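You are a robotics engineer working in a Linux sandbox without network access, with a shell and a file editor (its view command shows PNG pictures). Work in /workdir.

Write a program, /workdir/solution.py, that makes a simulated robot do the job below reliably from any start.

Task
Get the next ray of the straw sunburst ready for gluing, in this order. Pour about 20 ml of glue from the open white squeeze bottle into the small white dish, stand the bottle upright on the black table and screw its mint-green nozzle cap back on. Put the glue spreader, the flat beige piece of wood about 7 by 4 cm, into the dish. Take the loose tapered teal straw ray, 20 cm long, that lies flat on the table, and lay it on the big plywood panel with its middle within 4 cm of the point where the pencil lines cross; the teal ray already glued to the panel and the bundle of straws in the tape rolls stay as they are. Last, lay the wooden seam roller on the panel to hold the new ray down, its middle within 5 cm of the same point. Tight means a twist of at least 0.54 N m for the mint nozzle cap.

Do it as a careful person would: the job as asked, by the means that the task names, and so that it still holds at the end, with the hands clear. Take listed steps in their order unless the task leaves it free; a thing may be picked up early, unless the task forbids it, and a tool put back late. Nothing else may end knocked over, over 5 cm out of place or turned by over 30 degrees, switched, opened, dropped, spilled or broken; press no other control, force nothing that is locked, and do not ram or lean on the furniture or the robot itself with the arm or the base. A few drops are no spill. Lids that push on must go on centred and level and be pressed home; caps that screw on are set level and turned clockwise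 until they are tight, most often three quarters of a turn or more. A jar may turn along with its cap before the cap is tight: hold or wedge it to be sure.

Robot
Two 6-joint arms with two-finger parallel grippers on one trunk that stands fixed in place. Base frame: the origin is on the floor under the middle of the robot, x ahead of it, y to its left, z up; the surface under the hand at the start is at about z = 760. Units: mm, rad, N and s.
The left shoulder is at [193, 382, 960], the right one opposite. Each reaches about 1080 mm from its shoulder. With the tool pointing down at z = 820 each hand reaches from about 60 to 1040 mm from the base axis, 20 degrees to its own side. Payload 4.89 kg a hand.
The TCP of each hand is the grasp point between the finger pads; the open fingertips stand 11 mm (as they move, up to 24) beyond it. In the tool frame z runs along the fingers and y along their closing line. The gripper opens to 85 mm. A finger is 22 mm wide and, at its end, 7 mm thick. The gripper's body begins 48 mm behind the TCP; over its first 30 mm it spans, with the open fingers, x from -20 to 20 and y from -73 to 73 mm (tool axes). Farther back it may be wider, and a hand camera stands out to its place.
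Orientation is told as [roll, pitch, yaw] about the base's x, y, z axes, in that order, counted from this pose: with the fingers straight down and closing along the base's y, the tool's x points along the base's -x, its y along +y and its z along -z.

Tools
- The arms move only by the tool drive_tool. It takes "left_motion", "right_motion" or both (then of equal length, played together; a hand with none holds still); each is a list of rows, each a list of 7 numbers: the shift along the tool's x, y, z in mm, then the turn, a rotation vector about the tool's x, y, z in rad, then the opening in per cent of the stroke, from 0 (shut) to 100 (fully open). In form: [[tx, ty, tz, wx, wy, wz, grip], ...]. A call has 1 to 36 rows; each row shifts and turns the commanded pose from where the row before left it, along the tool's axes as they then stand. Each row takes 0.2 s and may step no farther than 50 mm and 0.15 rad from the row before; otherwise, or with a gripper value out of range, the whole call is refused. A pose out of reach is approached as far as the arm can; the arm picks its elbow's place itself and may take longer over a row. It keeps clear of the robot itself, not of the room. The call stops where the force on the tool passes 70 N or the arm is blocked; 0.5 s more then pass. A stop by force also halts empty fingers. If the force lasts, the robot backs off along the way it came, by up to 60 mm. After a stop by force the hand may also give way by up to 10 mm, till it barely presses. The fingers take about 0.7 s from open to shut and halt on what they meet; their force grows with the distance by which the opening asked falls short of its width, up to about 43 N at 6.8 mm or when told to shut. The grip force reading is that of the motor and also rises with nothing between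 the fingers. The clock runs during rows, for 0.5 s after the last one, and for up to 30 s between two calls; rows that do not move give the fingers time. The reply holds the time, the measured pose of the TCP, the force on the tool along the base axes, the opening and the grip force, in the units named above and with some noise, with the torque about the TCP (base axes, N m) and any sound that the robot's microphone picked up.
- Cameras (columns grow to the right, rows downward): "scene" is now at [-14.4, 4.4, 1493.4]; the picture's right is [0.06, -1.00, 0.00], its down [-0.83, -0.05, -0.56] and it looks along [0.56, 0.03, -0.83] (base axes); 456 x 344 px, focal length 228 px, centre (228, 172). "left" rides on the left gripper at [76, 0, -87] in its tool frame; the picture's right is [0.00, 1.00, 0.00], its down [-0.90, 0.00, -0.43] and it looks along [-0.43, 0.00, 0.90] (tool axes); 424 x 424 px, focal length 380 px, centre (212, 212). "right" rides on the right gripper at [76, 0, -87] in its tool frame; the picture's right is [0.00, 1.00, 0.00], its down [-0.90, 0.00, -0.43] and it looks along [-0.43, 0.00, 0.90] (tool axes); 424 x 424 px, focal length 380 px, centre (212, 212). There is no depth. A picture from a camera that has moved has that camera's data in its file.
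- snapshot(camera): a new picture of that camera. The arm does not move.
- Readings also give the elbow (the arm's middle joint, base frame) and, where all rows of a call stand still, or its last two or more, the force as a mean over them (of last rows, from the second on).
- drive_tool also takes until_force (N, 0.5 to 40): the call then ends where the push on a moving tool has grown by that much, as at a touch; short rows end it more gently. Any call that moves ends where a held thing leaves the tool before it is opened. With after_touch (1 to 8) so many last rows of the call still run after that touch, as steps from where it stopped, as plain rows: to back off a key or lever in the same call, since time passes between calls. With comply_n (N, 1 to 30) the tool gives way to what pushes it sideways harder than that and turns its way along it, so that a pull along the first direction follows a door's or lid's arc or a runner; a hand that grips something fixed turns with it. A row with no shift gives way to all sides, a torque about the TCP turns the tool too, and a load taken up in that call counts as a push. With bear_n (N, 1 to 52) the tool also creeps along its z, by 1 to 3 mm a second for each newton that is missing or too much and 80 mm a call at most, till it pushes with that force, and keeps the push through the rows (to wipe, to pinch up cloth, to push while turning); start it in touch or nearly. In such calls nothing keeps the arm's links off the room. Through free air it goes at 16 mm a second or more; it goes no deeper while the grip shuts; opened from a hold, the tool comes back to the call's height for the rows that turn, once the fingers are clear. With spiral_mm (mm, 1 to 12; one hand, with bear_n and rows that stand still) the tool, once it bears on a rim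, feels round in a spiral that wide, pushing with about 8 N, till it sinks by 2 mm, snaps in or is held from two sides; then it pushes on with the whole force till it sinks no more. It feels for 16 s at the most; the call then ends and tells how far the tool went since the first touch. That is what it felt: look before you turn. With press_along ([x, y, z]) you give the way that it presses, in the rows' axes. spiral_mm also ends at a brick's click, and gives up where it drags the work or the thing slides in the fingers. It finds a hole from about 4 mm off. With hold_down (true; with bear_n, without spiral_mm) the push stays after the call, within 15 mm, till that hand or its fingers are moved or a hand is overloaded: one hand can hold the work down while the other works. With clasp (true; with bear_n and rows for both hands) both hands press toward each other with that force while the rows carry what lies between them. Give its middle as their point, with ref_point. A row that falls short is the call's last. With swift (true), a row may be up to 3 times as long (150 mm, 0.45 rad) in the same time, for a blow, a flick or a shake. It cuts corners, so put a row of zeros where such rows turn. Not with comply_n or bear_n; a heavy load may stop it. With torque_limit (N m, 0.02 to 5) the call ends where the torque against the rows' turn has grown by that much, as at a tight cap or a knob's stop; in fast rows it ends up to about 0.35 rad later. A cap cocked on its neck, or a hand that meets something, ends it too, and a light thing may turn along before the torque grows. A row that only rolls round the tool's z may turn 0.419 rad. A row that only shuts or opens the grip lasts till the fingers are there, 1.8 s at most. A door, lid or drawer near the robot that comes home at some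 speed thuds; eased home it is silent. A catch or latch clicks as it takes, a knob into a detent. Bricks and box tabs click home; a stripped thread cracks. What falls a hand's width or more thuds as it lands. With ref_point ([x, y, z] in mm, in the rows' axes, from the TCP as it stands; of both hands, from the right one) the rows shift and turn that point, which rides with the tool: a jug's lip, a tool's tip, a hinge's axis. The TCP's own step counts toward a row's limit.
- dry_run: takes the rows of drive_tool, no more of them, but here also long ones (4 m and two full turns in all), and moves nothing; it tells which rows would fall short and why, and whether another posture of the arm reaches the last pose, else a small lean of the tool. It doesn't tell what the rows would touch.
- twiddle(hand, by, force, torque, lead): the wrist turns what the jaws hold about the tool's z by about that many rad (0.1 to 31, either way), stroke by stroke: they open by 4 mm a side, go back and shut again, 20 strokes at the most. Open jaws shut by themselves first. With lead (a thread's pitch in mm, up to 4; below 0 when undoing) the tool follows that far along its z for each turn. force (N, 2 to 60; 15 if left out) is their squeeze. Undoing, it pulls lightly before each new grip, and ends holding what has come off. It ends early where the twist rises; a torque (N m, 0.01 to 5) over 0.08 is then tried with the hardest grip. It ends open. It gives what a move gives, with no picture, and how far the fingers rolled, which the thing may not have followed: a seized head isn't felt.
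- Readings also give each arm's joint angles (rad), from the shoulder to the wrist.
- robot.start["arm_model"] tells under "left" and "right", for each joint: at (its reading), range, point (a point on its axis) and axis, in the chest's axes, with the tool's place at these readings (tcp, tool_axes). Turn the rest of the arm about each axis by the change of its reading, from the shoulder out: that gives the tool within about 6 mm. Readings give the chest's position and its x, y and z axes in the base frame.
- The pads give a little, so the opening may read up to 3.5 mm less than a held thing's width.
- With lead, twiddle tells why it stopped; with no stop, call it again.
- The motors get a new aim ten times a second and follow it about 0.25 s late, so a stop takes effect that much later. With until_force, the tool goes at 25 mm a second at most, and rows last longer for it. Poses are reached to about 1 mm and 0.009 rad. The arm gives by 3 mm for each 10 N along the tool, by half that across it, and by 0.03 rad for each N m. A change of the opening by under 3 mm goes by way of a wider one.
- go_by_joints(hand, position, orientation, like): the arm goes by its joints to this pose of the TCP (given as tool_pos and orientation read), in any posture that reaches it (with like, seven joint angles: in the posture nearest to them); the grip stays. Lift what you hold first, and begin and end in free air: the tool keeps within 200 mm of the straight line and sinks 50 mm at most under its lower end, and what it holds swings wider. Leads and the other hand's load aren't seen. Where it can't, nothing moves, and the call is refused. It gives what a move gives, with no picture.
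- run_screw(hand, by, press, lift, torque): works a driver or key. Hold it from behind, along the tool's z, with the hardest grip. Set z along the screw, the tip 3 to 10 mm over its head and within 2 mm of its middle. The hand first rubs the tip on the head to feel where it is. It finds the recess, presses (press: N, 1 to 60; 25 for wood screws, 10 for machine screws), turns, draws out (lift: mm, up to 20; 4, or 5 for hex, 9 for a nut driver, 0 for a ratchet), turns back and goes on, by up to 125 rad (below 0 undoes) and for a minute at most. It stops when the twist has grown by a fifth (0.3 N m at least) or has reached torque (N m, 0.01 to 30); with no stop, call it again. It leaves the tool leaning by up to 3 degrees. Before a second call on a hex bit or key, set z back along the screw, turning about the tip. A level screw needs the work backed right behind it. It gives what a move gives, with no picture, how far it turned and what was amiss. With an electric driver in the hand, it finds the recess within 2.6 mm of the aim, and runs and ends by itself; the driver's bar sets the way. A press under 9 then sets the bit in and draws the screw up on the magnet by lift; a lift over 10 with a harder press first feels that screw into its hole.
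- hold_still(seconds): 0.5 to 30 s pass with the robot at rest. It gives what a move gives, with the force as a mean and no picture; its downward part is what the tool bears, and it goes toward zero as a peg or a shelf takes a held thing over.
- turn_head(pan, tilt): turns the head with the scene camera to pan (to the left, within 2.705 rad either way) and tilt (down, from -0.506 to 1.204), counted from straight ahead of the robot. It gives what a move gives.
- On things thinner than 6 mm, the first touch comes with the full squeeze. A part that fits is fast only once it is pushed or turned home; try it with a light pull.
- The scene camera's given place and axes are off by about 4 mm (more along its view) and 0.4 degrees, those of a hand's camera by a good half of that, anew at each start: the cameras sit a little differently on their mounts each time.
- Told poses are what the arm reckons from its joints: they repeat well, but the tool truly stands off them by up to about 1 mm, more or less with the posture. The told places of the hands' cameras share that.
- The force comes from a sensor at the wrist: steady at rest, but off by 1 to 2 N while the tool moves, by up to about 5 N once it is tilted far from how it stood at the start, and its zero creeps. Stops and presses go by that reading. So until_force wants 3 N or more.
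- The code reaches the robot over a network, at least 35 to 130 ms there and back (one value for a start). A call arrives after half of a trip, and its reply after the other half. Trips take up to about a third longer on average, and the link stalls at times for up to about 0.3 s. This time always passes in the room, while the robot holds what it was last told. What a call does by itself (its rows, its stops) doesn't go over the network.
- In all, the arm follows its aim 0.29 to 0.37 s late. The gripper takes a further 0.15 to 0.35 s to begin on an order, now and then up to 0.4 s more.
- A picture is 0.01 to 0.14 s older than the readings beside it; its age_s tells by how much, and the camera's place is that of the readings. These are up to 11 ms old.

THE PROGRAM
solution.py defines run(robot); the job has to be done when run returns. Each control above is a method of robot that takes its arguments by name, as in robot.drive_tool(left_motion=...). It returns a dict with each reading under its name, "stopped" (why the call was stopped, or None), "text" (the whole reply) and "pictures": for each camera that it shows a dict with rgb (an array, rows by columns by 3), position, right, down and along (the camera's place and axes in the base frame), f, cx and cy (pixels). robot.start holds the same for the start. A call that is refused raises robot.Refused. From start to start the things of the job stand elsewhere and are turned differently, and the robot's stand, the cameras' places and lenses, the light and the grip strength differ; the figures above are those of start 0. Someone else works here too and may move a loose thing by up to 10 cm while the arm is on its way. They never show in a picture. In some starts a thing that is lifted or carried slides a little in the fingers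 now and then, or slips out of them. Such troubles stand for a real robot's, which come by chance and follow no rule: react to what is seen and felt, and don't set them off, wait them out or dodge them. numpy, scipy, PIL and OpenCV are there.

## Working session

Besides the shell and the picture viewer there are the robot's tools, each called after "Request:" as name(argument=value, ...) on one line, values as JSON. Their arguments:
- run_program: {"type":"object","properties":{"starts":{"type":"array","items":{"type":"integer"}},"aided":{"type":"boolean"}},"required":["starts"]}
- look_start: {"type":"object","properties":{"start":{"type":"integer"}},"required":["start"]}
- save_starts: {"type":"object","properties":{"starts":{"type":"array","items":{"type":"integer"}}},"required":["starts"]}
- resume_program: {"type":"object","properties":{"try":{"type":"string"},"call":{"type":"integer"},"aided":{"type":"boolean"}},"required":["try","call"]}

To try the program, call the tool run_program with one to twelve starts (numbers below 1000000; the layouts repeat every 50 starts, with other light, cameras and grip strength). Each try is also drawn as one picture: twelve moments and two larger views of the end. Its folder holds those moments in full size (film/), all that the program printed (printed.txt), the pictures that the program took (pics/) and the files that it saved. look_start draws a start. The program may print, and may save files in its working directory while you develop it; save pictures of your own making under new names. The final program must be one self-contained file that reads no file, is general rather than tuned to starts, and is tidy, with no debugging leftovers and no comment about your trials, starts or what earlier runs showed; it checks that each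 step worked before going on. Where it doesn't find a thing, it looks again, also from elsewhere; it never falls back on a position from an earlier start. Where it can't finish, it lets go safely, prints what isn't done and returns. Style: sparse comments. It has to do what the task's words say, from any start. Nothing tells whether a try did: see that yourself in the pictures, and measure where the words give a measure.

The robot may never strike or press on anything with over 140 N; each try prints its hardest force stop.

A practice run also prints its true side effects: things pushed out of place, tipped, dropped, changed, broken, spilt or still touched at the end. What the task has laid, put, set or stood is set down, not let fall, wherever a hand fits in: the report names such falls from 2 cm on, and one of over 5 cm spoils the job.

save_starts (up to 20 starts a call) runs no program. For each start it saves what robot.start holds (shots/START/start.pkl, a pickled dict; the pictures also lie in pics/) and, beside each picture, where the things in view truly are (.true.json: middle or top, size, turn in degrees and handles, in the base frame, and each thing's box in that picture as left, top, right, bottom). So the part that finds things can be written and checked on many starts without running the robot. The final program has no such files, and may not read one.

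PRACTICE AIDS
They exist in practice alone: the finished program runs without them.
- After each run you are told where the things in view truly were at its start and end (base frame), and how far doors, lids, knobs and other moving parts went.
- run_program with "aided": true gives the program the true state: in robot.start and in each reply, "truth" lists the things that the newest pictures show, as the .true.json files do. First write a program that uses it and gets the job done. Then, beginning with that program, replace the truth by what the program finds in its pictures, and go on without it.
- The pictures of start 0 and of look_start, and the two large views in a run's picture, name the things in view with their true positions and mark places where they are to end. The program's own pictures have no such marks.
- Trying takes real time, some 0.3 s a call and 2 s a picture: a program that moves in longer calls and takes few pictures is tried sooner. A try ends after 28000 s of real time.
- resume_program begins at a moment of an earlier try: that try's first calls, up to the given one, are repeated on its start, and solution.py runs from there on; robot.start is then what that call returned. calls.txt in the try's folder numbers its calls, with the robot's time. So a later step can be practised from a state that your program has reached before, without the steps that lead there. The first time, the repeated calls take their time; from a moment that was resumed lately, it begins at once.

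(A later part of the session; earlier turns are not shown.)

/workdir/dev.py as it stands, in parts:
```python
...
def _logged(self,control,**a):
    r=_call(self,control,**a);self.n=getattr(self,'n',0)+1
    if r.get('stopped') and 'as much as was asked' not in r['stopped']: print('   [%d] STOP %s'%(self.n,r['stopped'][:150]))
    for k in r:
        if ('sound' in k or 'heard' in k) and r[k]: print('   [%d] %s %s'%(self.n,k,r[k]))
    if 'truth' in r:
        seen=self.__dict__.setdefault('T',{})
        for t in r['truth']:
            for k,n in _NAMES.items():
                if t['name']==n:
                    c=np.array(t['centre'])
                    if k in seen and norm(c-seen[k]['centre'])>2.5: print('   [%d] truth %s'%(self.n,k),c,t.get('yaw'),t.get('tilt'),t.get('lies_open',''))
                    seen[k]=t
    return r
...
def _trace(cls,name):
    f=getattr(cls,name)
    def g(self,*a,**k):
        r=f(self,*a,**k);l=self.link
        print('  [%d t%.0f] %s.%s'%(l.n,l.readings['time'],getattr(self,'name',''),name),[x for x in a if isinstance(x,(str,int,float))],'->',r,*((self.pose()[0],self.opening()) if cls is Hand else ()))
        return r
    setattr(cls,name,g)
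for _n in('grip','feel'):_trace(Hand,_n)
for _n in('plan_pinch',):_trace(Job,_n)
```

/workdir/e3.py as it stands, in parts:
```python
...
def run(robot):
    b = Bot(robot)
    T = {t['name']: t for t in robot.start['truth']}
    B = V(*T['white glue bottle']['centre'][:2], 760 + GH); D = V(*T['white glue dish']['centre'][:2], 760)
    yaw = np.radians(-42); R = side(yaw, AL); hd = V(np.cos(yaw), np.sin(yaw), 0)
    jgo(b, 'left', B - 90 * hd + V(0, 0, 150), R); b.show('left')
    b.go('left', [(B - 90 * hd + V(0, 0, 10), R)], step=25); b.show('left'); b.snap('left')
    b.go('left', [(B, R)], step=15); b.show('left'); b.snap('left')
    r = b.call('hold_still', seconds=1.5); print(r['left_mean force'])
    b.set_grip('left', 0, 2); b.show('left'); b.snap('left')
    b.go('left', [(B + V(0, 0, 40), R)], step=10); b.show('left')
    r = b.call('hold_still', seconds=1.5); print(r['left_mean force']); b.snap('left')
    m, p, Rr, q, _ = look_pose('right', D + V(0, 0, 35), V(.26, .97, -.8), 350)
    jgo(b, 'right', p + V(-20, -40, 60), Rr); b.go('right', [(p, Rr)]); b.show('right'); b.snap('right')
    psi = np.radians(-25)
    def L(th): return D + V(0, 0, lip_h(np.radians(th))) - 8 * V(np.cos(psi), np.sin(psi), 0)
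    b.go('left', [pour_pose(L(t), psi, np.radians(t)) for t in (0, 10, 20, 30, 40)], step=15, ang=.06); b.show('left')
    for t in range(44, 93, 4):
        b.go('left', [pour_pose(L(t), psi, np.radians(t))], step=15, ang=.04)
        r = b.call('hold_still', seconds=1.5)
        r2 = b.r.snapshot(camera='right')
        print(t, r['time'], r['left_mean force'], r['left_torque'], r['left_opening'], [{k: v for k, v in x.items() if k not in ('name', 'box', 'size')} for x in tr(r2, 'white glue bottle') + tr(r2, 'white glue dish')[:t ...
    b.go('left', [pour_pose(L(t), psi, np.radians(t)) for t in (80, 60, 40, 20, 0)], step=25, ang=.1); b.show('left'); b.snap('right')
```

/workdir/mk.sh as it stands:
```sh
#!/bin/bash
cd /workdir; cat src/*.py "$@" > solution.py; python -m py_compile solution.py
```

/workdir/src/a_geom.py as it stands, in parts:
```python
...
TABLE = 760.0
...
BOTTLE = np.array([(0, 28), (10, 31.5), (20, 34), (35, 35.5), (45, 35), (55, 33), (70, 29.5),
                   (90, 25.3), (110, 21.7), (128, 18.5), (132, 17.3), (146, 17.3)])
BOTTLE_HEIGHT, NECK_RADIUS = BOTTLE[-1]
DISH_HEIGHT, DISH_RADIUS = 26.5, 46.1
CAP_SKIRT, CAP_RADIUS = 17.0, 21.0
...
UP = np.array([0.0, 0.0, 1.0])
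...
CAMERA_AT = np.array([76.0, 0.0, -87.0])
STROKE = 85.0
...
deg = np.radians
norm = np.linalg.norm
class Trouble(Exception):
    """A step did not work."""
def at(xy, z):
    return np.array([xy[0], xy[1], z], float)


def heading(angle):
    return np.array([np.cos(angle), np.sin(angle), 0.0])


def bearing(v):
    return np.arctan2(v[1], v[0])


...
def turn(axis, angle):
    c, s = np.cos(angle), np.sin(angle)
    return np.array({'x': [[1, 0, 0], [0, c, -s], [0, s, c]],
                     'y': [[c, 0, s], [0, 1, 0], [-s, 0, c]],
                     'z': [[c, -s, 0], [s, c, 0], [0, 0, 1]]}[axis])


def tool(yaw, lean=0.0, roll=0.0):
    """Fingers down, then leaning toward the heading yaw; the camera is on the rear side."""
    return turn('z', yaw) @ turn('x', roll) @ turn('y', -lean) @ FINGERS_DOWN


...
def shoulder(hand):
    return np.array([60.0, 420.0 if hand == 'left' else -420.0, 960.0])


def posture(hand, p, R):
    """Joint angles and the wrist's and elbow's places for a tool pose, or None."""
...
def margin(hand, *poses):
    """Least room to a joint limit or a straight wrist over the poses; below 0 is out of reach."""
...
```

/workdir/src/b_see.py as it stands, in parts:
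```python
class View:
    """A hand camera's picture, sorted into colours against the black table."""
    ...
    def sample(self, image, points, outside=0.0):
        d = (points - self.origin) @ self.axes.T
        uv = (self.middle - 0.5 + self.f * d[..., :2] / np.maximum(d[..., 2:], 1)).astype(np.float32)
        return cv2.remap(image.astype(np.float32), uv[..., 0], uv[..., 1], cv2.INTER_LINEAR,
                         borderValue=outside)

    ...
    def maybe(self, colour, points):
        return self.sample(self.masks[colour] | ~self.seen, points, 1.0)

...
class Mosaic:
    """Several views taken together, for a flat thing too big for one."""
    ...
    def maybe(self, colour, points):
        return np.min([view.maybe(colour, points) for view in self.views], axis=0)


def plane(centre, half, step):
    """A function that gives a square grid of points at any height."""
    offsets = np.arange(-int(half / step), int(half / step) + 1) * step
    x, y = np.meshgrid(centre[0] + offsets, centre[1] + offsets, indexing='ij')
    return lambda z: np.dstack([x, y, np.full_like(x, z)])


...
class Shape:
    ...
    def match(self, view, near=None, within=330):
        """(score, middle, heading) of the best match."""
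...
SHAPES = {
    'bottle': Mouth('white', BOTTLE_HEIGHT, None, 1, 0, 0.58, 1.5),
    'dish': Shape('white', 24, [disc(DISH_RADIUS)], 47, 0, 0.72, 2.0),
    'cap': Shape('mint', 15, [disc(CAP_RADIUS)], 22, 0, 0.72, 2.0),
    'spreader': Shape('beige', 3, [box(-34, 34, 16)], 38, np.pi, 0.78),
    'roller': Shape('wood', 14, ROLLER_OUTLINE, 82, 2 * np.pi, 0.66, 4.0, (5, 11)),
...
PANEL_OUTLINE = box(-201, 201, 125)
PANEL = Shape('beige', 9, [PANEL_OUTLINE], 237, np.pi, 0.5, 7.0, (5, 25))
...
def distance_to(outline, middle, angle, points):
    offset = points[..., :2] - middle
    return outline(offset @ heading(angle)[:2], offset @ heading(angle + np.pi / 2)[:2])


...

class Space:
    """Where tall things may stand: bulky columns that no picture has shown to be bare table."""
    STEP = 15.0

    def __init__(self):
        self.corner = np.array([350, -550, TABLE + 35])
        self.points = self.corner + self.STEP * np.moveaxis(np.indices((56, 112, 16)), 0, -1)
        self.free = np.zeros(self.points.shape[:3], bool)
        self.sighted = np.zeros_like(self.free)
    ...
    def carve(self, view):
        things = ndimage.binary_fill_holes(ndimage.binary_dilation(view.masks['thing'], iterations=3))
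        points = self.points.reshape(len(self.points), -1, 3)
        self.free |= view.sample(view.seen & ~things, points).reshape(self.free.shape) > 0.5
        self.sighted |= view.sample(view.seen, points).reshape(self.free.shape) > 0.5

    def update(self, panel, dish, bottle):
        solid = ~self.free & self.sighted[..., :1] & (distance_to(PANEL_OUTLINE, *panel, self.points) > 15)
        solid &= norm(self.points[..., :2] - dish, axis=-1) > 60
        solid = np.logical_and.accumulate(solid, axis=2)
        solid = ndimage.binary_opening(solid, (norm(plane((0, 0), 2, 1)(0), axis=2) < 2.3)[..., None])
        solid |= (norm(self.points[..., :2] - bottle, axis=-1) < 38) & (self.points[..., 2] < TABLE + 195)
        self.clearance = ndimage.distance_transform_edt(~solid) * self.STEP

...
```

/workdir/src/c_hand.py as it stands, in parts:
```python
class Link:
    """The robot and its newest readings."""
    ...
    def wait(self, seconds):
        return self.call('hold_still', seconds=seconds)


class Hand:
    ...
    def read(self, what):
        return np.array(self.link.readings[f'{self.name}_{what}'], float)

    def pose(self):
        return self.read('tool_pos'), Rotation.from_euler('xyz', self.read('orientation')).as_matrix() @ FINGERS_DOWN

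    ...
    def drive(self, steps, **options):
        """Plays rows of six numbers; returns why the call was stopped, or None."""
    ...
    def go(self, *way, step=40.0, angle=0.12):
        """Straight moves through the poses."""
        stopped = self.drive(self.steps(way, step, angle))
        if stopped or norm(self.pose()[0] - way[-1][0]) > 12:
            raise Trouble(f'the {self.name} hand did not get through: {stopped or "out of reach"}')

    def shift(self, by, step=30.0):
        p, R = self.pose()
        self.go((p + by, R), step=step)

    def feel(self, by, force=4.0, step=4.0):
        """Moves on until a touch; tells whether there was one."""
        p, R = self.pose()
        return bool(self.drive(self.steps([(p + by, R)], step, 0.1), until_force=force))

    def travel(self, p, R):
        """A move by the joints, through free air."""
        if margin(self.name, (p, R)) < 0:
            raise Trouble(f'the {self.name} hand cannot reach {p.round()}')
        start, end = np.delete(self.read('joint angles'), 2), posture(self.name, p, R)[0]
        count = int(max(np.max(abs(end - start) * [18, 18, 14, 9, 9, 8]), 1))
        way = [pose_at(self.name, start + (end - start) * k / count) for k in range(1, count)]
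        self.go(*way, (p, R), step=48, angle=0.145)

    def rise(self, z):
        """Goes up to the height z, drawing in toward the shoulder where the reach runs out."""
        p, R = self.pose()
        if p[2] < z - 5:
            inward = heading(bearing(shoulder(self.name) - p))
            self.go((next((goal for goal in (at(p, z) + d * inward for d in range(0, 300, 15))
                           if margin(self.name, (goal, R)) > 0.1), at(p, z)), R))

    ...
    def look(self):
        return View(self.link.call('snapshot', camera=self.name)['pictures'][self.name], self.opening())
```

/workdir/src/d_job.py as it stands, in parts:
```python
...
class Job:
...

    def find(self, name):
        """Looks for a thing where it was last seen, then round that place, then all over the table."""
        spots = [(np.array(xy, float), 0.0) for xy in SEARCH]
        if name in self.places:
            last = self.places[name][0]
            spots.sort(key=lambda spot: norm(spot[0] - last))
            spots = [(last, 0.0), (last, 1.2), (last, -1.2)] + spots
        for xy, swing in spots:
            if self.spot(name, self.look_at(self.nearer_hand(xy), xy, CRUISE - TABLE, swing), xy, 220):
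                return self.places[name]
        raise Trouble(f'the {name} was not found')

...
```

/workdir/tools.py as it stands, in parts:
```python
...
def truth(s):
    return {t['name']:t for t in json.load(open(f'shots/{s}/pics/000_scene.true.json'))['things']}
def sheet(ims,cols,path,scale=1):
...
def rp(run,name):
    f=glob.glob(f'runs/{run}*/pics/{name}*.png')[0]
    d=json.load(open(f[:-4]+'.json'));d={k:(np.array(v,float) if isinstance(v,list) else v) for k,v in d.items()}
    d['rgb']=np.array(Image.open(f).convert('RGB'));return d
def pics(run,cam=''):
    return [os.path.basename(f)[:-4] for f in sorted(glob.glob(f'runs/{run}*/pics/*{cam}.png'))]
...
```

```bash
cd /workdir
python -c "
from tools import *
print(pics('008'))
ims=[rp('007','019')['rgb']]+[rp('008',n)['rgb'] for n in pics('008','right')[::6]]
sheet(ims[:6],3,'tmp/a.png',1.2)
"; tail -n 12 runs/008_start0/printed.txt | cut -c1-400; ls runs/008_start0; cat e4.py
```

```text
['067_right', '069_right', '072_right', '074_right', '076_right', '078_right', '080_right', '083_right', '085_right', '088_right', '090_right', '093_right', '095_right', '097_right', '100_right', '102_right', '104_right', '107_right', '109_right', '112_right', '114_right']
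93.3 [-0.16, 0.53, -1.3]
96.0 [-0.12, 0.51, -1.36]
98.7 [-0.04, 0.46, -1.37]
101.4 [-0.02, 0.59, -1.3]
 t 102.7 [615.3, 698.5, 840.1] [0.003, -0.225, 2.698] [0.3, 0.6, -1.1] [-0.08, 0.05, 0.03] 70.4 42.0
104.0 [0.07, 0.44, -1.37]
105.2 [0.16, 0.49, -1.23]
106.4 [0.3, 0.55, -1.14]
111.1 [0.27, 0.63, -1.32]
115.8 [0.15, 0.6, -1.55]
120.5 [0.12, 0.67, -1.51]
125.2 [0.07, 0.81, -1.31]
calls.txt
film
film.png
pics
printed.txt
solution.py

def run(robot):
    b = Bot(robot); b.grip['left'] = 0
    D = V(720, 650, 760); psi = np.radians(-25)
    def L(th): return D + V(0, 0, lip_h(np.radians(th))) - 8 * V(np.cos(psi), np.sin(psi), 0)
    for i in range(12):
        r = b.call('hold_still', seconds=.5 if i < 6 else 2); b.snap('right'); print(r['time'], r['left_mean force'])
    b.go('left', [pour_pose(L(t), psi, np.radians(t)) for t in (85, 78)], step=25, ang=.13); b.show('left'); b.snap('right')
    for i in range(7):
        r = b.call('hold_still', seconds=.5 if i < 3 else 4); b.snap('right'); print(r['time'], r['left_mean force'])
```

View /workdir/tmp/a.png

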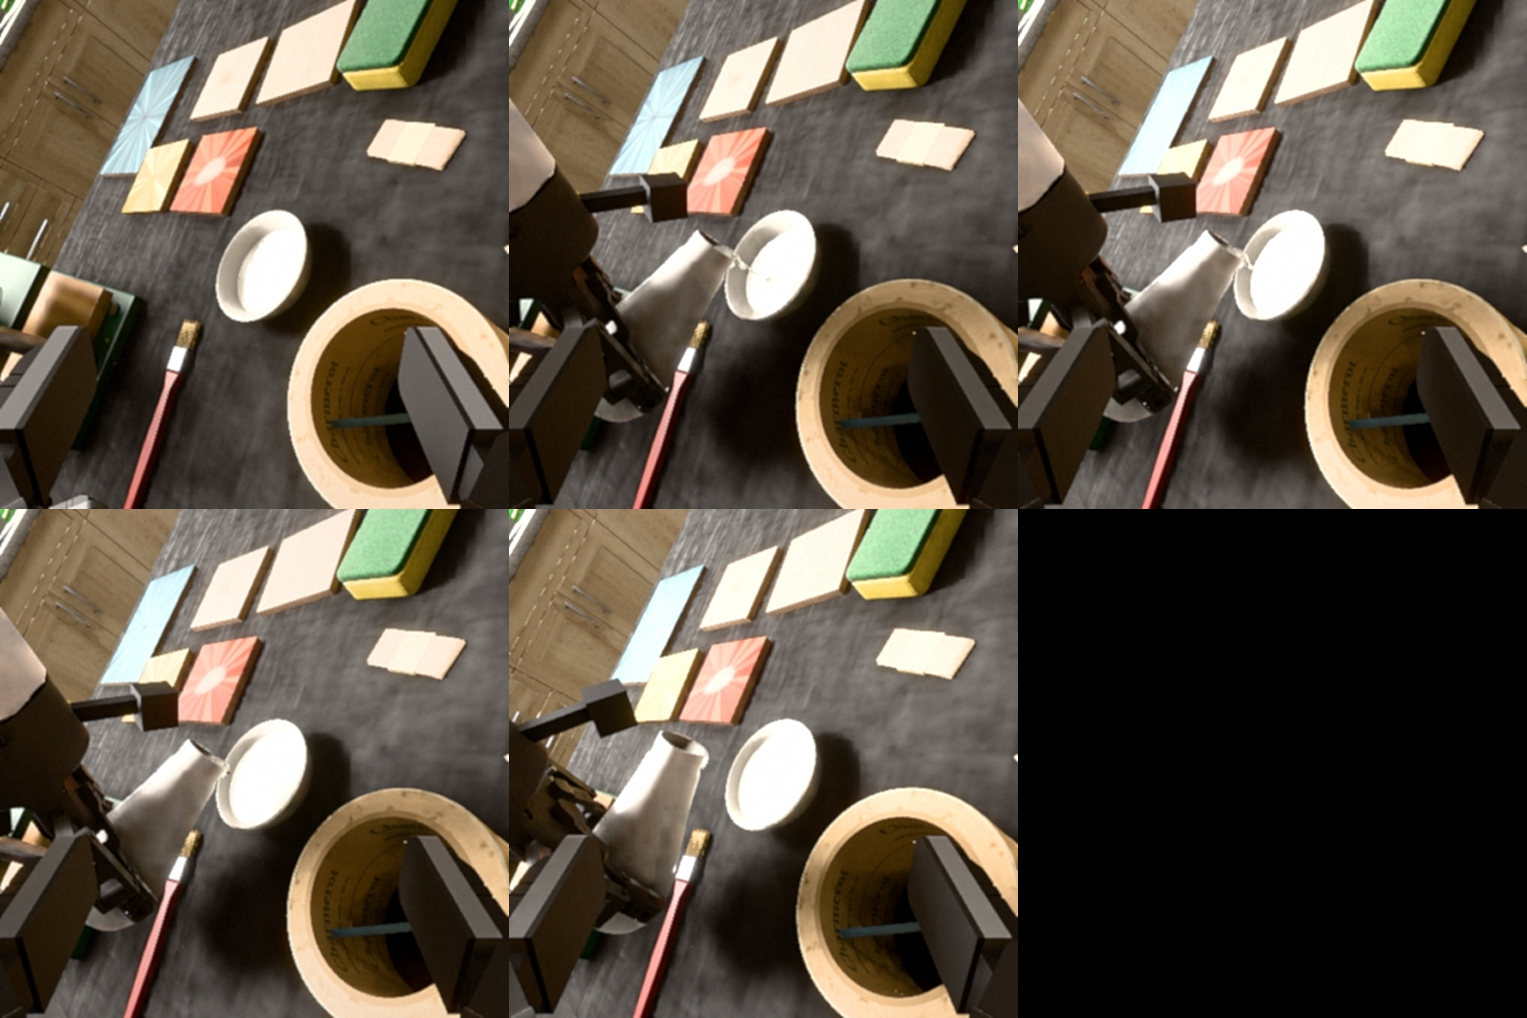

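```bash
cd /workdir; python -c "
from tools import *
T=truth(0)
for k,t in T.items():
    if any(w in k for w in ('glue','cap','straw','tape')): print({a:b for a,b in t.items() if a not in('box','corners','own_corners')})
"; ls runs/008_start0/pics | head -5; cat vt.py; cat sp.py
```

```text
{'name': 'white glue bottle', 'centre': [491.0, 637.0, 833.0], 'size': [71.0, 71.0, 146.0], 'yaw': 23.0, 'tilt': 0, 'foot_top_z': [760.0, 906.0]}
{'name': 'white glue dish', 'centre': [720.0, 650.0, 774.0], 'size': [94.0, 92.0, 27.0], 'yaw': 90.0, 'tilt': 0, 'foot_top_z': [760.0, 787.0]}
{'name': 'veneer glue spreader', 'centre': [835.0, 563.0, 762.0], 'size': [68.0, 32.0, 4.0], 'yaw': 73.0, 'tilt': 0, 'foot_top_z': [760.0, 764.0]}
067_right.json
067_right.png
069_right.json
069_right.png
072_right.json
import sys,time
from tools import *
exec(open('src/a_geom.py').read()+open('src/b_see.py').read())
N={'bottle':'white glue bottle','dish':'white glue dish','cap':'mint nozzle cap','spreader':'veneer glue spreader','roller':'wooden seam roller','ray':'cut teal ray','panel':'pencilled plywood panel'}
def alltruth(s):
    T={}
    for c in ('scene','left','right'):
        for t in json.load(open(f'shots/{s}/pics/000_{c}.true.json'))['things']: T[t['name']]=t
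    o={k:np.array(T[n]['centre'][:2]) for k,n in N.items() if n in T}
    o.setdefault('cap',o['panel']+(-189,221));return o
def maskpic(v):
    o=np.zeros(v.seen.shape+(3,),np.uint8)
    for k,c in (('thing',(90,90,90)),('beige',(230,170,170)),('white',(255,255,255)),('wood',(230,130,0)),('mint',(0,255,100)),('teal',(0,120,255))): o[v.masks[k]]=c
    o[~v.seen]=o[~v.seen]//2+(60,0,60);return o
if __name__=='__main__':
    ims=[]
    for s in map(int,sys.argv[1:]):
        d=load(s)
        for c in('right','left'):
            v=View(d['pictures'][c],85);ims+=[d['pictures'][c]['rgb'],maskpic(v)]
    sheet(ims,4,'tmp/a.png')
from vt import *
def hm(S,panel,bottle):
    S.update(panel,np.array([720,650.]),bottle);solid=S.clearance==0
    h=(solid*np.arange(1,17)).max(2)[::-1,::-1];n=solid.sum(2)[::-1,::-1]
    im=cv2.applyColorMap((h*14).astype(np.uint8),cv2.COLORMAP_TURBO)[...,::-1].copy();im[h==0]=0
    return im.repeat(7,0).repeat(7,1)
if __name__=='__main__':
    S=Space();ims=[];ms=[]
    for n in ['002_right','004_right','007_left','009_left','013_left','015_left','030_left','053_left','056_left','058_left']:
        v=View(rp('011',n),85);S.carve(v);ms.append(maskpic(v))
        if n[:3] in('009','058'): ims.append(hm(S,(np.array([700,250.]),deg(45)),np.array([491,637.])))
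    sheet(ms[:4],4,'tmp/b.png',.92);b=np.array(Image.open('tmp/b.png'))
    a=np.hstack(ims);Image.fromarray(np.vstack([a[:,:b.shape[1]],b[:,:a.shape[1]]])).save('tmp/a.png')
```

```bash
cd /workdir; python - <<'E'
import re
s=open('src/b_see.py').read()
a=s.index('class Space:')
s=s[:a]+'''def spokes(middle, radii, heights, angles):
    """Points on a surface of revolution, one row for each angle."""
    return np.dstack([middle[0] + np.outer(np.cos(angles), radii), middle[1] + np.outer(np.sin(angles), radii),
                      np.broadcast_to(heights, (len(angles), len(radii)))])


def fit_rim(view, near, z, radius, angles, play):
    """The middle of a bright rim's outer edge, and the share of the angles at which it shows."""
    for play in (play, 2.5):
        radii = np.arange(radius - play, radius + play, 0.1)
        points = spokes(near, radii, z, angles)
        fall = -ndimage.gaussian_filter1d(view.sample(view.grey, points), 4, axis=1, order=1)
        edge = points[np.arange(len(angles)), fall.argmax(1), :2]
        fit = least_squares(lambda middle: norm(edge - middle, axis=1) - radius, near, loss='cauchy', f_scale=0.5)
        near = fit.x
    return near, np.mean((abs(fit.fun) < 0.8) & (fall.max(1) > 0.8))


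def glue_in_dish(view, near):
    """The dish's middle and its content in ml, from the glue's edge on the far wall; None where unseen."""
    far = bearing(near - view.origin[:2])
    middle, share = fit_rim(view, near, TABLE + DISH_HEIGHT, DISH_RADIUS, far + deg(np.arange(-95, 96, 3)), 8)
    if share < 0.45:
        return None, None
    heights = np.arange(7, 24, 0.1)
    radii = DISH_FOOT + DISH_FLARE * heights
    wall = view.sample(view.grey, spokes(middle, radii, TABLE + heights, far + deg(np.arange(-54, 54))))
    fall = -ndimage.gaussian_filter1d(wall.reshape(9, 12, -1).mean(1), 5, axis=1, order=1)
    clear = fall.max(1) > max(0.5, 0.4 * np.median(fall.max(1)))
    if clear.sum() < 3:
        return middle, None
    radius = np.median(radii[fall.argmax(1)][clear])
    return middle, np.pi * (radius ** 3 - DISH_FOOT ** 3) / (3000 * DISH_FLARE)


'''+s[a:]
open('src/b_see.py','w').write(s)
s=open('src/a_geom.py').read()
s=s.replace("DISH_HEIGHT, DISH_RADIUS = 26.5, 46.1","DISH_HEIGHT, DISH_RADIUS, DISH_FOOT, DISH_FLARE = 26.5, 46.1, 30.75, 0.5")
open('src/a_geom.py','w').write(s)
E
cat > g.py <<'E'
from vt import *
for run,n in [('007',n) for n in pics('007','right')[::4]]+[('008',n) for n in pics('008','right')]:
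    v=View(rp(run,n),85);m,ml=glue_in_dish(v,np.array([722,647.]))
    print(run,n,m if m is None else m.round(1),ml and round(ml,1))
E
python g.py
```

```text
007 000_right None None
007 031_right [716.8 654.5] 36.8
007 045_right [716.7 654.5] 37.2
007 059_right [716.7 654.5] 36.8
008 067_right [717.  654.8] 34.4
008 069_right [717.  654.7] 39.9
008 072_right [717.  654.6] 45.2
008 074_right [716.9 654.7] 50.4
008 076_right [717.  654.6] 54.0
008 078_right [716.9 654.6] 55.4
008 080_right [717.  654.6] 55.9
008 083_right [717.  654.6] 61.0
008 085_right [716.9 654.7] 66.0
008 088_right [716.9 654.6] 67.4
008 090_right [717.  654.6] 67.4
008 093_right [717.  654.6] 67.4
008 095_right [717.  654.6] 67.2
008 097_right [717.1 654.9] 71.6
008 100_right [717.  654.9] 73.1
008 102_right [716.9 654.8] 68.4
008 104_right [716.9 654.8] 67.9
008 107_right [716.9 654.8] 68.2
008 109_right [716.9 654.8] 68.4
008 112_right [716.9 654.8] 68.2
008 114_right [716.9 654.7] 68.2
```

```bash
cd /workdir; python - <<'E'
s=open('src/b_see.py').read()
a=s.index('    def update(self, panel, dish, bottle):')
s=s[:a]+'''    def update(self, panel, known):
        solid = ~self.free & self.sighted[..., :1] & (distance_to(PANEL_OUTLINE, *panel, self.points) > 15)
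        for xy in known:
            solid &= norm(self.points[..., :2] - xy, axis=-1) > 65
        solid = np.logical_and.accumulate(solid, axis=2)
        solid = ndimage.binary_opening(solid, (norm(plane((0, 0), 2, 1)(0), axis=2) < 2.3)[..., None])
        solid |= solid[..., 4:5]
        self.clearance = ndimage.distance_transform_edt(~solid) * self.STEP

    def crowding(self, hand, p, R, load, posts):
        """How deep the arm and its load (balls in the tool frame) come into tall things and posts."""
        found = posture(hand, p, R)
        if found is None:
            return np.inf
        balls = [(p + R @ offset, radius) for offset, radius in HAND_BALLS + list(load)]
        points, radii = map(np.array, zip(*balls, *((point, 55) for point in found[1])))
        cells = (points - self.corner) / self.STEP
        room = ndimage.map_coordinates(self.clearance, cells.T, order=1, mode='nearest')
        room += self.STEP * np.maximum(cells[:, 2] - self.free.shape[2], 0)
        for xy, radius, height in posts:
            beside, above = norm(points[:, :2] - xy, axis=1) - radius, points[:, 2] - TABLE - height
            room = np.minimum(room, np.hypot(np.maximum(beside, 0), np.maximum(above, 0)))
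        return np.maximum(radii + 15 - room, 0).sum()


HAND_BALLS = [((0, 0, 0), 25), ((0, 42, -55), 25), ((0, -42, -55), 25), (CAMERA_AT, 30),
              ((-45, 0, -100), 28), ((0, 0, -120), 42), ((0, 0, -180), 42), ((0, 0, -242), 50)]
'''
open('src/b_see.py','w').write(s)
E
cp src/d_job.py tmp/d_job_old.py
cat > src/d_bench.py <<'E'


CRUISE = TABLE + 330
REST = {'left': np.array([380.0, 600.0, TABLE + 380]), 'right': np.array([350.0, -480.0, TABLE + 380])}
SURVEY = [('right', (480, 30)), ('right', (480, -260)), ('left', (480, 230)), ('left', (480, 640))]
SEARCH = [(x, y) for x in (560, 850) for y in (-300, -50, 200, 450, 700, 900)]
POSTS = {'bottle': (35, 185), 'dish': (47, 27), 'cap': (21, 52)}


def cheapest(options, cost, what):
    costs = [cost(option) for option in options]
    if not np.isfinite(min(costs, default=np.inf)):
        raise Trouble(f'there is no way to {what}')
    return options[int(np.argmin(costs))]


class Bench:
    """The two hands and what is known of the table."""

    def __init__(self, robot):
        self.link = Link(robot)
        self.hands = {name: Hand(self.link, name) for name in ('left', 'right')}
        self.left, self.right = self.hands.values()
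        self.space = Space()
        self.places = {}
        self.panel = self.edge = None

    def rest(self, hand):
        if norm(hand.pose()[0] - REST[hand.name]) > 20:
            hand.rise(CRUISE)
            hand.travel(REST[hand.name], tool(0))

    def take_turn(self, name):
        """The named hand, with the other one out of its way."""
        self.rest(self.right if name == 'left' else self.left)
        return self.hands[name]

    def nearer_hand(self, xy):
        return self.take_turn('left' if xy[1] > 50 else 'right')

    def approach(self, hand, p, R):
        """Comes down from above to a pose in free air."""
        here, facing = hand.pose()
        if norm(here - p) > 160 or np.trace(facing.T @ R) < 2.9:
            hand.rise(CRUISE - 50)
            inward = heading(bearing(shoulder(hand.name) - p))
            ups = [at(p, max(p[2], CRUISE - 50)) + d * inward for d in range(0, 300, 15)]
            hand.travel(next((up for up in ups if margin(hand.name, (up, R)) > 0.08), p), R)
        hand.go((p, R))

    def look_at(self, hand, xy, height=CRUISE - TABLE, swing=0.0):
        """A view from above, leaning outward where the place is far."""
        out = bearing(xy - shoulder(hand.name)[:2])
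        for lean in deg([0, 10, 20, 30, 40, 50]):
            R = tool(out, lean) @ turn('z', swing)
            p = at(xy, TABLE) - height / np.cos(lean) * R[:, 2] + 0.15 * height * R[:, 0]
            if margin(hand.name, (p, R)) > 0.2:
                break
        hand.asked = STROKE
        self.approach(hand, p, R)
        view = hand.look()
        self.space.carve(view)
        return view

    def spot(self, name, view, near=None, within=330):
        score, xy, angle = SHAPES[name].match(view, near, within)
        if score >= SHAPES[name].enough:
            self.places[name] = xy, angle
        return score >= SHAPES[name].enough

    def survey(self):
        views = []
        for name, xy in SURVEY:
            self.hands[name].travel(at(xy, TABLE + 410), tool(0))
            views.append(self.hands[name].look())
            self.space.carve(views[-1])
            if name == 'right' and len(views) == 2:
                self.rest(self.right)
        for name, shape in SHAPES.items():
            score, xy, angle = max((shape.match(view) for view in views), key=lambda found: found[0])
            if score >= shape.enough:
                self.places[name] = xy, angle
        for xy in [None] + SEARCH:
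            if xy is not None:
                views.append(self.look_at(self.nearer_hand(xy), np.array(xy), 380))
            score, middle, angle = PANEL.match(Mosaic(views), (750, 250), 400)
            if score >= PANEL.enough:
                self.panel = middle, angle
                return
        raise Trouble('the panel was not found')

    def find(self, name):
        """Looks for a thing where it was last seen, then round that place, then all over the table."""
        spots = [(np.array(xy, float), 0.0) for xy in SEARCH]
        if name in self.places:
            last = self.places[name][0]
            spots.sort(key=lambda spot: norm(spot[0] - last))
            spots = [(last, 0.0), (last, 1.2), (last, -1.2)] + spots
        for xy, swing in spots:
            if self.spot(name, self.look_at(self.nearer_hand(xy), xy, swing=swing), xy, 220):
                return self.places[name]
        raise Trouble(f'the {name} was not found')

    def feel_edge(self):
        """Touches the table's front edge with the shut fingers."""
        hand, (middle, angle) = self.take_turn('right'), self.panel
        front = middle[0] - 201 * abs(np.cos(angle)) - 125 * abs(np.sin(angle))
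        hand.asked = 0
        for x in front - np.arange(45, 250, 60):
            self.approach(hand, np.array([x, middle[1] - 270, TABLE + 60]), tool(0))
            if not hand.feel(-48 * UP) and hand.feel(np.array([100.0, 0, 0])):
                self.edge = hand.pose()[0][0] + 11
                hand.shift(np.array([-20.0, 0, 0]))
                return hand.shift(80 * UP)
            hand.shift(60 * UP)
        raise Trouble("the table's edge was not found")

    def bare_room(self, views, grid):
        """For each point of a grid on the table, how far the nearest thing or the front edge is."""
        taken = ndimage.binary_opening(Mosaic(views).maybe('thing', grid) > 0.5, np.ones((2, 2)))
        taken |= grid[..., 0] < self.edge
        return ndimage.distance_transform_edt(np.pad(~taken, 1))[1:-1, 1:-1] * norm(grid[1, 0] - grid[0, 0])

    def map_tall_things(self):
        self.space.update(self.panel, [self.places[name][0] for name in POSTS if name in self.places])

    def crowding(self, hand, poses, load=(), but=()):
        posts = [(self.places[name][0], *size) for name, size in POSTS.items()
                 if name in self.places and name not in but]
        return sum(self.space.crowding(hand.name, p, R, load, posts) for p, R in poses)

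    def strain(self, hand, poses, load=(), but=()):
        """The cost of poses: nearness to the arm's limits and to things."""
        room = margin(hand.name, *poses)
        return np.inf if room < 0.1 else 100 * max(0.4 - room, 0) + self.crowding(hand, poses, load, but)

    def carry(self, hand, p1, R1, load, but=()):
        """Takes the held thing to a pose, low and level, by the way with most room."""
        p0, R0 = hand.pose()
        swing = bearing((R1 @ R0.T)[:, 0])
        across = heading(bearing(p1 - p0) + np.pi / 2)

        def way(spin, aside, lift):
            return [(p0 + t * (p1 - p0) + aside * np.sin(np.pi * t) * across + lift * min(1, 6 * t, 6 - 6 * t) * UP,
                     turn('z', (t - 1) * spin) @ R1) for t in np.linspace(0, 1, 13)[1:]]

        def cost(option):
            poses = way(*option)
            if margin(hand.name, *poses) < 0.05:
                return np.inf
            if np.abs(np.diff([posture(hand.name, *pose)[0] for pose in [(p0, R0)] + poses], axis=0)).max() > 2:
                return np.inf
            return 0.2 * abs(option[1]) + 0.6 * option[2] + self.crowding(hand, poses, load, but)

        options = list(itertools.product((swing, swing - np.copysign(2 * np.pi, swing)),
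                                         (0, 60, -60, 120, -120, 180, -180), (0, 35, 70, 150, 260)))
        hand.go(*way(*cheapest(options, cost, 'carry it')), step=28, angle=0.13)
E
git mv src/d_job.py tmp/ 2>/dev/null || mv src/d_job.py tmp/d_job_old.py
cat > src/e_glue.py <<'E'


WANTED_ML = 20.0
TIGHT = 0.78
BELLY = 42.0
BOTTLE_GRIP = tool(0, deg(62)) @ turn('z', np.pi)
BOTTLE_LOAD = [(BOTTLE_GRIP.T @ (2, 0, z - BELLY), r) for z, r in ((20, 30), (70, 30), (130, 18))]
CAP_GRIP = 26.0
CAP_HOME = 131.5


def bottle_pose(foot, axes):
    """The left hand's pose for a bottle with that foot and those axes."""
    return foot + axes @ (-2, 0, BELLY), axes @ BOTTLE_GRIP


def side_way(xy, way):
    """The left hand's poses from above the bottle's mouth down to its belly."""
    p, R = bottle_pose(at(xy, TABLE), turn('z', way))
    back = p - 40 * heading(way)
    return [(back + 135 * UP, R), (back + 22 * UP, R), (p, R)]


def pour_pose(dish, way, tilt):
    """The bottle tilted toward the heading way, with its lip over the dish."""
    axes = turn('z', way) @ turn('y', tilt)
    height, radius = BOTTLE.T
    sag = np.max((BOTTLE_HEIGHT - height) * np.cos(tilt) + (radius - NECK_RADIUS) * np.sin(tilt))
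    lip = at(dish, TABLE + DISH_HEIGHT + 15 + sag) - 8 * heading(way)
    return bottle_pose(lip - axes @ (NECK_RADIUS, 0, BOTTLE_HEIGHT), axes)


def watch_pose(xy, way, distance, roll):
    """A hand's pose whose camera looks at the far wall of a dish."""
    R = tool(way, deg(25))
    along = R @ (-0.43, 0, 0.903)
    R = Rotation.from_rotvec(roll * along).as_matrix() @ R
    return at(xy, TABLE + 30) - distance * along - R @ CAMERA_AT, R


def steadying_way(xy, way):
    """The right hand's poses from above and behind the bottle to its belly."""
    R = tool(way, deg(55))
    p = at(xy, TABLE + 40) - 6 * R[:, 2]
    return [(p - 110 * heading(way) + 120 * UP, R), (p - 70 * heading(way) + 15 * UP, R), (p, R)]


class Glue:
    """Pouring from the bottle, standing it and capping it."""

    def __init__(self, bench):
        self.bench, self.link, self.left, self.right = bench, bench.link, bench.left, bench.right
        self.ml_before = None

    def take_bottle(self):
        bench, hand = self.bench, self.left
        for _ in range(5):
            xy = bench.find('bottle')[0]
            bench.take_turn('left')
            bench.map_tall_things()
            way = cheapest(deg(np.arange(-180, 180, 5)),
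                           lambda way: bench.strain(hand, side_way(xy, way), but=['bottle']), 'reach the bottle')
            bench.approach(hand, *side_way(xy, way)[0])
            if bench.spot('bottle', hand.look(), xy, 40) and norm(bench.places['bottle'][0] - xy) < 12:
                poses = side_way(bench.places['bottle'][0], way)
                hand.go(*poses, step=18)
                if 64 < hand.grip(0) < 75:
                    return hand.shift(30 * UP, step=10)
                hand.grip(STROKE)
                hand.go(*poses[::-1], step=18)
        raise Trouble('the bottle could not be gripped')

    def gauge(self, dish):
        return glue_in_dish(self.right.look(), dish)

    def watch(self):
        """Sets the right camera on the dish; returns the dish's middle and content."""
        bench = self.bench
        options = list(itertools.product(deg([75, 60, 90]), (320, 370, 430, 500), deg(np.arange(-180, 180, 30))))
        for _ in range(5):
            xy = bench.places['dish'][0]
            option = cheapest(options, lambda option: 0.15 * option[1] + 30 * abs(option[0] - deg(75))
                              + bench.strain(self.right, [watch_pose(xy, *option)]), 'see the dish')
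            bench.approach(self.right, *watch_pose(xy, *option))
            view = self.right.look()
            middle, ml = glue_in_dish(view, xy)
            if ml is not None:
                bench.places['dish'] = middle, 0.0
                return middle, ml
            if not bench.spot('dish', view, xy, 150) or norm(bench.places['dish'][0] - xy) < 10:
                options = [other for other in options if other[0] != option[0]] or options
        raise Trouble('the level in the dish could not be seen')

    def pour(self):
        bench, hand = self.bench, self.left
        onset, poured = deg(80), 0.0
        for _ in range(6):
            dish, ml = self.watch()
            self.ml_before = ml if self.ml_before is None else self.ml_before
            way = cheapest(deg(np.arange(-70, 30, 5)), lambda way: 20 * abs(way + deg(25)) + bench.strain(
                hand, [pour_pose(dish, way, tilt) for tilt in deg(np.arange(0, 101, 10))],
                BOTTLE_LOAD, ['bottle', 'dish']), 'pour')
            bench.carry(hand, *pour_pose(dish, way, 0), BOTTLE_LOAD, ['bottle'])
            hand.go(*(pour_pose(dish, way, tilt) for tilt in deg(np.arange(10, 71, 10))), step=20, angle=0.09)
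            try:
                poured = self.dose(dish, way)
            finally:
                hand.go(*(pour_pose(dish, way, tilt) for tilt in deg(np.arange(70, -1, -10))), step=20, angle=0.09)
            if poured is not None:
                return poured
        raise Trouble('the dish did not stay in its place')

    def dose(self, dish, way):
        """Tilts on in small steps till enough has run out; None if the dish is gone from its place."""
        hand, tilt = self.left, deg(78)

        def poured_by_now():
            middle, ml = self.gauge(dish)
            return None if ml is None or norm(middle - dish) > 6 else ml - self.ml_before

        for _ in range(6):
            poured = poured_by_now()
            print('settled', poured)
            if poured is None or poured > WANTED_ML - 2.5:
                return poured
            start, readings = poured, [poured]
            while poured is not None and poured < WANTED_ML - 1.5 and tilt < deg(125):
                if len(readings) < 3 or poured - readings[-3] < 1.5:
                    tilt += deg(0.4)
                hand.go(pour_pose(dish, way, tilt), step=15, angle=0.06)
                self.link.wait(0.8)
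                poured = poured_by_now()
                readings.append(poured)
                print('  tilt %.1f t %.1f' % (np.degrees(tilt), self.link.readings['time']), poured)
            hand.go(pour_pose(dish, way, tilt - deg(14)), step=25, angle=0.13)
            self.link.wait(12)
            tilt -= deg(1.2)
        raise Trouble('too little glue came out')

    def stand_bottle(self):
        """Stands it near the front edge, where the other hand can hold it."""
        bench, hand = self.bench, self.left
        ways = deg(np.arange(-120, 120, 10))

        def left_cost(xy, way):
            return bench.strain(hand, side_way(xy, way), but=['bottle'])

        for y in bench.panel[0][1] - np.array([0, 200, 400]):
            middle = np.array([bench.edge + 48, y])
            grid = plane(middle, 200, 4.0)(TABLE)
            room = bench.bare_room([bench.look_at(self.right, middle)], grid)
            best = (room > 40) & (grid[..., 0] < bench.edge + 54)
            best &= np.where(best, room, 0) == ndimage.maximum_filter(np.where(best, room, 0), 11)
            for xy in sorted(grid[best][:, :2], key=lambda xy: -xy[1]):
                if min(self.steadying_cost(xy, way) for way in ways) < 60 \
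                        and min(left_cost(xy, way) for way in ways) < 60:
                    bench.rest(self.right)
                    poses = side_way(xy, cheapest(ways, lambda way: left_cost(xy, way), 'stand the bottle'))
                    bench.carry(hand, poses[-1][0] + 35 * UP, poses[-1][1], BOTTLE_LOAD, ['bottle'])
                    bench.places['bottle'] = xy, 0.0
                    hand.feel(-50 * UP, step=3)
                    hand.grip(STROKE)
                    return hand.go(*poses[-2::-1], step=18)
        raise Trouble('there is no room to stand the bottle')

    def steadying_cost(self, xy, way):
        poses = steadying_way(xy, way)
        camera = poses[-1][0] + poses[-1][1] @ CAMERA_AT
        return self.bench.strain(self.right, poses, but=['bottle']) + max(camera[0] + 35 - self.bench.edge, 0)

    def cap_yaw(self, xy, roll):
        """The yaw at which the left hand, pointing down over xy, has its last joint at roll."""
        return roll - posture('left', at(xy, TABLE + 160), tool(0))[0][5]

    def see_neck(self, xy, roll):
        hand = self.left
        self.bench.approach(hand, at(xy, TABLE + BOTTLE_HEIGHT + 45), tool(self.cap_yaw(xy, roll)))
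        return self.bench.places['bottle'][0] if self.bench.spot('bottle', hand.look(), xy, 40) else None

    def steady_bottle(self):
        """The right hand holds the standing bottle; returns its neck's middle."""
        bench = self.bench
        for _ in range(5):
            xy = bench.find('bottle')[0]
            bench.map_tall_things()
            way = cheapest(deg(np.arange(-60, 120, 5)), lambda way: self.steadying_cost(xy, way), 'hold the bottle')
            poses = steadying_way(xy, way)
            self.right.asked = STROKE
            bench.approach(self.right, *poses[0])
            self.right.go(poses[1], step=25)
            now = self.see_neck(xy, 0.0)
            if now is not None and norm(now - xy) < 10:
                self.right.go(*steadying_way(now, way)[1:], step=15)
                if 64 < self.right.grip(0) < 75:
                    # Views from opposite sides cancel the camera's own error.
                    sights = [self.see_neck(now, roll) for roll in (np.pi / 2, -np.pi / 2)]
                    if all(sight is not None for sight in sights):
                        print('neck', sights)
                        bench.places['bottle'] = np.mean(sights, axis=0), 0.0
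                        return poses
                self.right.grip(STROKE)
            self.right.go(*poses[1::-1], step=25)
        raise Trouble('the bottle could not be held')

    def take_cap(self):
        bench, hand = self.bench, self.left
        for _ in range(5):
            xy = bench.find('cap', hand)[0]
            yaw = cheapest(self.cap_yaw(xy, deg(np.arange(-60, 150, 15))), lambda yaw: bench.strain(
                hand, [(at(xy, TABLE + CAP_GRIP), tool(yaw - back)) for back in (0, np.pi / 4, np.pi / 2)],
                but=['cap']), 'reach the cap')
            R = tool(yaw - np.pi / 2)
            bench.approach(hand, at(xy, TABLE + 95), R)
            if bench.spot('cap', hand.look(), xy, 40) and norm(bench.places['cap'][0] - xy) < 12:
                p = at((bench.places['cap'][0] + xy) / 2, TABLE + CAP_GRIP)
                hand.asked = 66
                hand.go((p + 20 * UP, R))
                if not hand.feel(-20 * UP):
                    # A first pinch at right angles centres the cap both ways.
                    hand.grip(40)
                    hand.grip(62)
                    hand.go((p, tool(yaw)))
                    if 38 < hand.grip(0) < 46:
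                        return
                hand.grip(66)
                hand.shift(70 * UP)
        raise Trouble('the cap could not be gripped')

    def twist(self, by, step, **options):
        count = int(np.ceil(abs(by) / step))
        return self.left.drive([(0, 0, 0, 0, 0, by / count)] * count, **options)

    def screw_on(self):
        bench, hand = self.bench, self.left
        neck = bench.places['bottle'][0]
        p, R = hand.pose()
        grip = p[2] - TABLE
        above = TABLE + BOTTLE_HEIGHT + grip + 15
        hand.go((at(p, above), R), step=25)
        bench.carry(hand, at(neck, above), tool(self.cap_yaw(neck, 2.7)), (), ['bottle', 'cap'])
        slack = self.link.wait(0.5)['left_torque'][2]
        hand.feel(-40 * UP, step=2)
        for _ in range(5):
            stopped = self.twist(hand.read('joint angles')[6] + 2.7, 0.12, bear_n=5, torque_limit=0.3)
            print('screw', hand.pose()[0], hand.read('torque'), stopped)
            if stopped:
                break
            hand.grip(52)
            self.twist(-5.4, 0.4)
            hand.grip(0)
        if hand.pose()[0][2] - grip - TABLE > CAP_HOME + 2:
            raise Trouble('the cap did not go down its thread')
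        for _ in range(15):
            torque = self.link.wait(0.5)['left_torque'][2] - slack
            print('  torque', torque)
            if torque >= TIGHT:
                return
            self.twist(0.04, 0.02)
        raise Trouble('the cap did not get tight')

    def cap_bottle(self):
        poses = self.steady_bottle()
        self.take_cap()
        self.screw_on()
        self.left.grip(60)
        self.left.shift(80 * UP)
        del self.bench.places['cap']
        self.right.grip(STROKE)
        self.right.go(*poses[1::-1], step=20)
E
python - <<'E'
s=open('/workdir/src/d_bench.py').read()
s=s.replace("def find(self, name):","def find(self, name, hand=None):").replace("self.look_at(self.nearer_hand(xy), xy, swing=swing), xy, 220)","self.look_at(hand or self.nearer_hand(xy), xy, swing=swing), xy, 220)")
open('/workdir/src/d_bench.py','w').write(s)
s=open('/workdir/dev.py').read()
s=s.replace("for _n in('plan_pinch',):_trace(Job,_n)","""_cheap=cheapest
def cheapest(options,cost,what):
    o=_cheap(options,cost,what);print('   plan',what,o if not np.isscalar(o) else '%.0f'%np.degrees(o),'cost %.0f'%cost(o));return o
""")
s=s.replace("print('   [%d] truth %s'%(self.n,k),c,t.get('yaw'),t.get('tilt'),t.get('lies_open',''))","print('   [%d] truth %s'%(self.n,k),c,t.get('yaw'),t.get('tilt'),'L',self.readings['left_tool_pos'],'R',self.readings['right_tool_pos'])")
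open('/workdir/dev.py','w').write(s)
E
cat > t4.py <<'E'
def run(robot):
    b=Bench(robot);b.survey();print(b.places,b.panel);b.feel_edge();print('edge',b.edge)
    g=Glue(b);b.find('dish');g.take_bottle();print('poured',g.pour());g.stand_bottle();g.cap_bottle();b.rest(b.right);b.rest(b.left)
E
./mk.sh dev.py t4.py
```

```text
(no output)
```

Request:
run_program(starts=[0], aided=true)

```text
start 0: the program crashed; ended at 84 s after 34 calls; force stops 0; side effects: press wheel was changed; glue bottle is still touched; picture: runs/014_start0/film.png
truly, at the start (base frame, mm): white glue bottle middle [491.0, 637.0, 833.0], turned 23.0 degrees; white glue dish middle [720.0, 650.0, 774.0], turned 90.0 degrees; black work table top [760.0, 250.0, 760.0], turned 90.0 degrees; veneer glue spreader middle [835.0, 563.0, 762.0], turned 73.0 degrees; cut teal ray middle [600.0, -80.0, 760.0], its own corners [[700.0, -84.0, 760.0], [500.0, -71.0, 760.0], [500.0, -80.0, 760.0], [700.0, -85.0, 760.0]], 100% lying open; pencilled plywood panel middle [699.0, 249.0, 765.0], turned 135.0 degrees; wooden seam roller middle [780.0, 59.0, 773.0], turned 135.0 degrees; veneer slip middle [584.0, 34.0, 760.0], turned 92.0 degrees; press platen middle [585.0, 985.0, 858.0], slid to 0.0 (shut 0.0, open 58.0); seam roller wheel middle [738.0, 8.0, 775.0], turned to -1.4 degrees (shut 0.0, open 360.0); small hammer middle [604.0, -205.0, 771.0], turned 28.0 degrees
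truly, at the end (base frame, mm): white glue bottle middle [566.0, 635.0, 919.0], turned 76.0 degrees; white glue dish middle [720.0, 650.0, 774.0], turned 90.0 degrees; black work table top [760.0, 250.0, 760.0], turned 90.0 degrees; veneer glue spreader middle [835.0, 563.0, 762.0], turned 73.0 degrees; pencilled plywood panel middle [699.0, 249.0, 765.0], turned 135.0 degrees; wooden seam roller middle [780.0, 59.0, 773.0], turned 135.0 degrees; red glue brush middle [570.0, 725.0, 764.0], turned 6.0 degrees; masking tape roll middle [656.0, 490.0, 814.0], turned -70.0 degrees; white straightedge middle [672.0, 380.0, 773.0], turned 90.0 degrees; straw sliver middle [654.0, 489.0, 787.0], its own corners [[674.0, 456.0, 760.0], [632.0, 518.0, 817.0], [635.0, 520.0, 817.0], [677.0, 458.0, 760.0]], 100% lying open; masking tape roll middle [656.0, 489.0, 778.0], turned 160.0 degrees; mint nozzle cap middle [510.0, 470.0, 786.0], turned 90.0 degrees; straw sliver middle [675.0, 496.0, 761.0], its own corners [[687.0, 474.0, 760.0], [669.0, 520.0, 760.0], [664.0, 518.0, 760.0], [681.0, 472.0, 760.0]], 100% lying open; rust straw coaster middle [825.0, 800.0, 765.0], turned 88.0 degrees; press platen middle [585.0, 985.0, 858.0], slid to 0.5 (shut 0.0, open 58.0); sponge middle [940.0, 600.0, 776.0]
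truly, parts that move: press platen slides from 0 (shut) to 58 (open) mm: 0 at the start, 0 to 0.5 on the way, 0.5 at the end; seam roller wheel turns from 0 (shut) to 360 (open) degrees: -1.4 at the start, -1.4 to -1.4 on the way, -1.4 at the end
   match [] 0.90 [703.33 250.  ] 46
{'bottle': (array([491.01, 638.22]), 0.0), 'dish': (array([719.67, 650.88]), 0.0), 'cap': (array([510.08, 467.04]), 0.0), 'spreader': (array([833.01, 564.22]), np.float64(1.2947368421052636)), 'roller': (array([790.87,  52.31]), np.float64(3.9609756097560975)), 'ray': (array([605.87, -83.36]), np.float64(6.237623762376239))} (array([703.33, 250.  ]), np.float64(0.8033755274261604))
  [13 t40] right.feel [] -> False [428.6 -19.3 771.6] 0.0
  [14 t42] right.feel [] -> True [439.1 -19.7 771.6] 0.0
edge 450.1
   match ['dish'] 0.85 [721.01 650.88] 0
   match ['bottle'] 0.97 [490.51 637.72] 0
   plan reach the bottle -175 cost 0
   match ['bottle'] 0.92 [490.01 637.72] 0
  [29 t70] left.grip [0] -> 69.3 [492.3 637.1 802.9] 69.3
   [30] truth bottle [491. 637. 862.] 23.0 0 L [492.1, 637.2, 831.7] R [350.8, -480.1, 1139.8]
   plan see the dish (np.float64(1.3089969389957472), 430, np.float64(2.6179938779914944)) cost 64
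   plan pour -25 cost 0
   plan carry it (np.float64(2.6183231957686406), 0, 35) cost 32
   [34] STOP stopped in row 11 (left hand): the arm was blocked (forearm on something outside); the commanded pose is now the measured one
   [34] truth bottle [566. 635. 919.] 76.0 1 L [566.7, 637.3, 889.3] R [666.9, 392.9, 972.0]
Traceback (most recent call last):
  File "solution.py", line 946, in run
    g=Glue(b);b.find('dish');g.take_bottle();print('poured',g.pour());g.stand_bottle();g.cap_bottle();b.rest(b.right);b.rest(b.left)
                                                            ~~~~~~^^
  File "solution.py", line 739, in pour
    bench.carry(hand, *pour_pose(dish, way, 0), BOTTLE_LOAD, ['bottle'])
    ~~~~~~~~~~~^^^^^^^^^^^^^^^^^^^^^^^^^^^^^^^^^^^^^^^^^^^^^^^^^^^^^^^^^
  File "solution.py", line 636, in carry
    hand.go(*way(*cheapest(options, cost, 'carry it')), step=28, angle=0.13)
    ~~~~~~~^^^^^^^^^^^^^^^^^^^^^^^^^^^^^^^^^^^^^^^^^^^^^^^^^^^^^^^^^^^^^^^^^
  File "solution.py", line 445, in go
    raise Trouble(f'the {self.name} hand did not get through: {stopped or "out of reach"}')
<run_path>.Trouble: the left hand did not get through: stopped in row 11 (left hand): the arm was blocked (forearm on something outside); the commanded pose is now the measured one
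```

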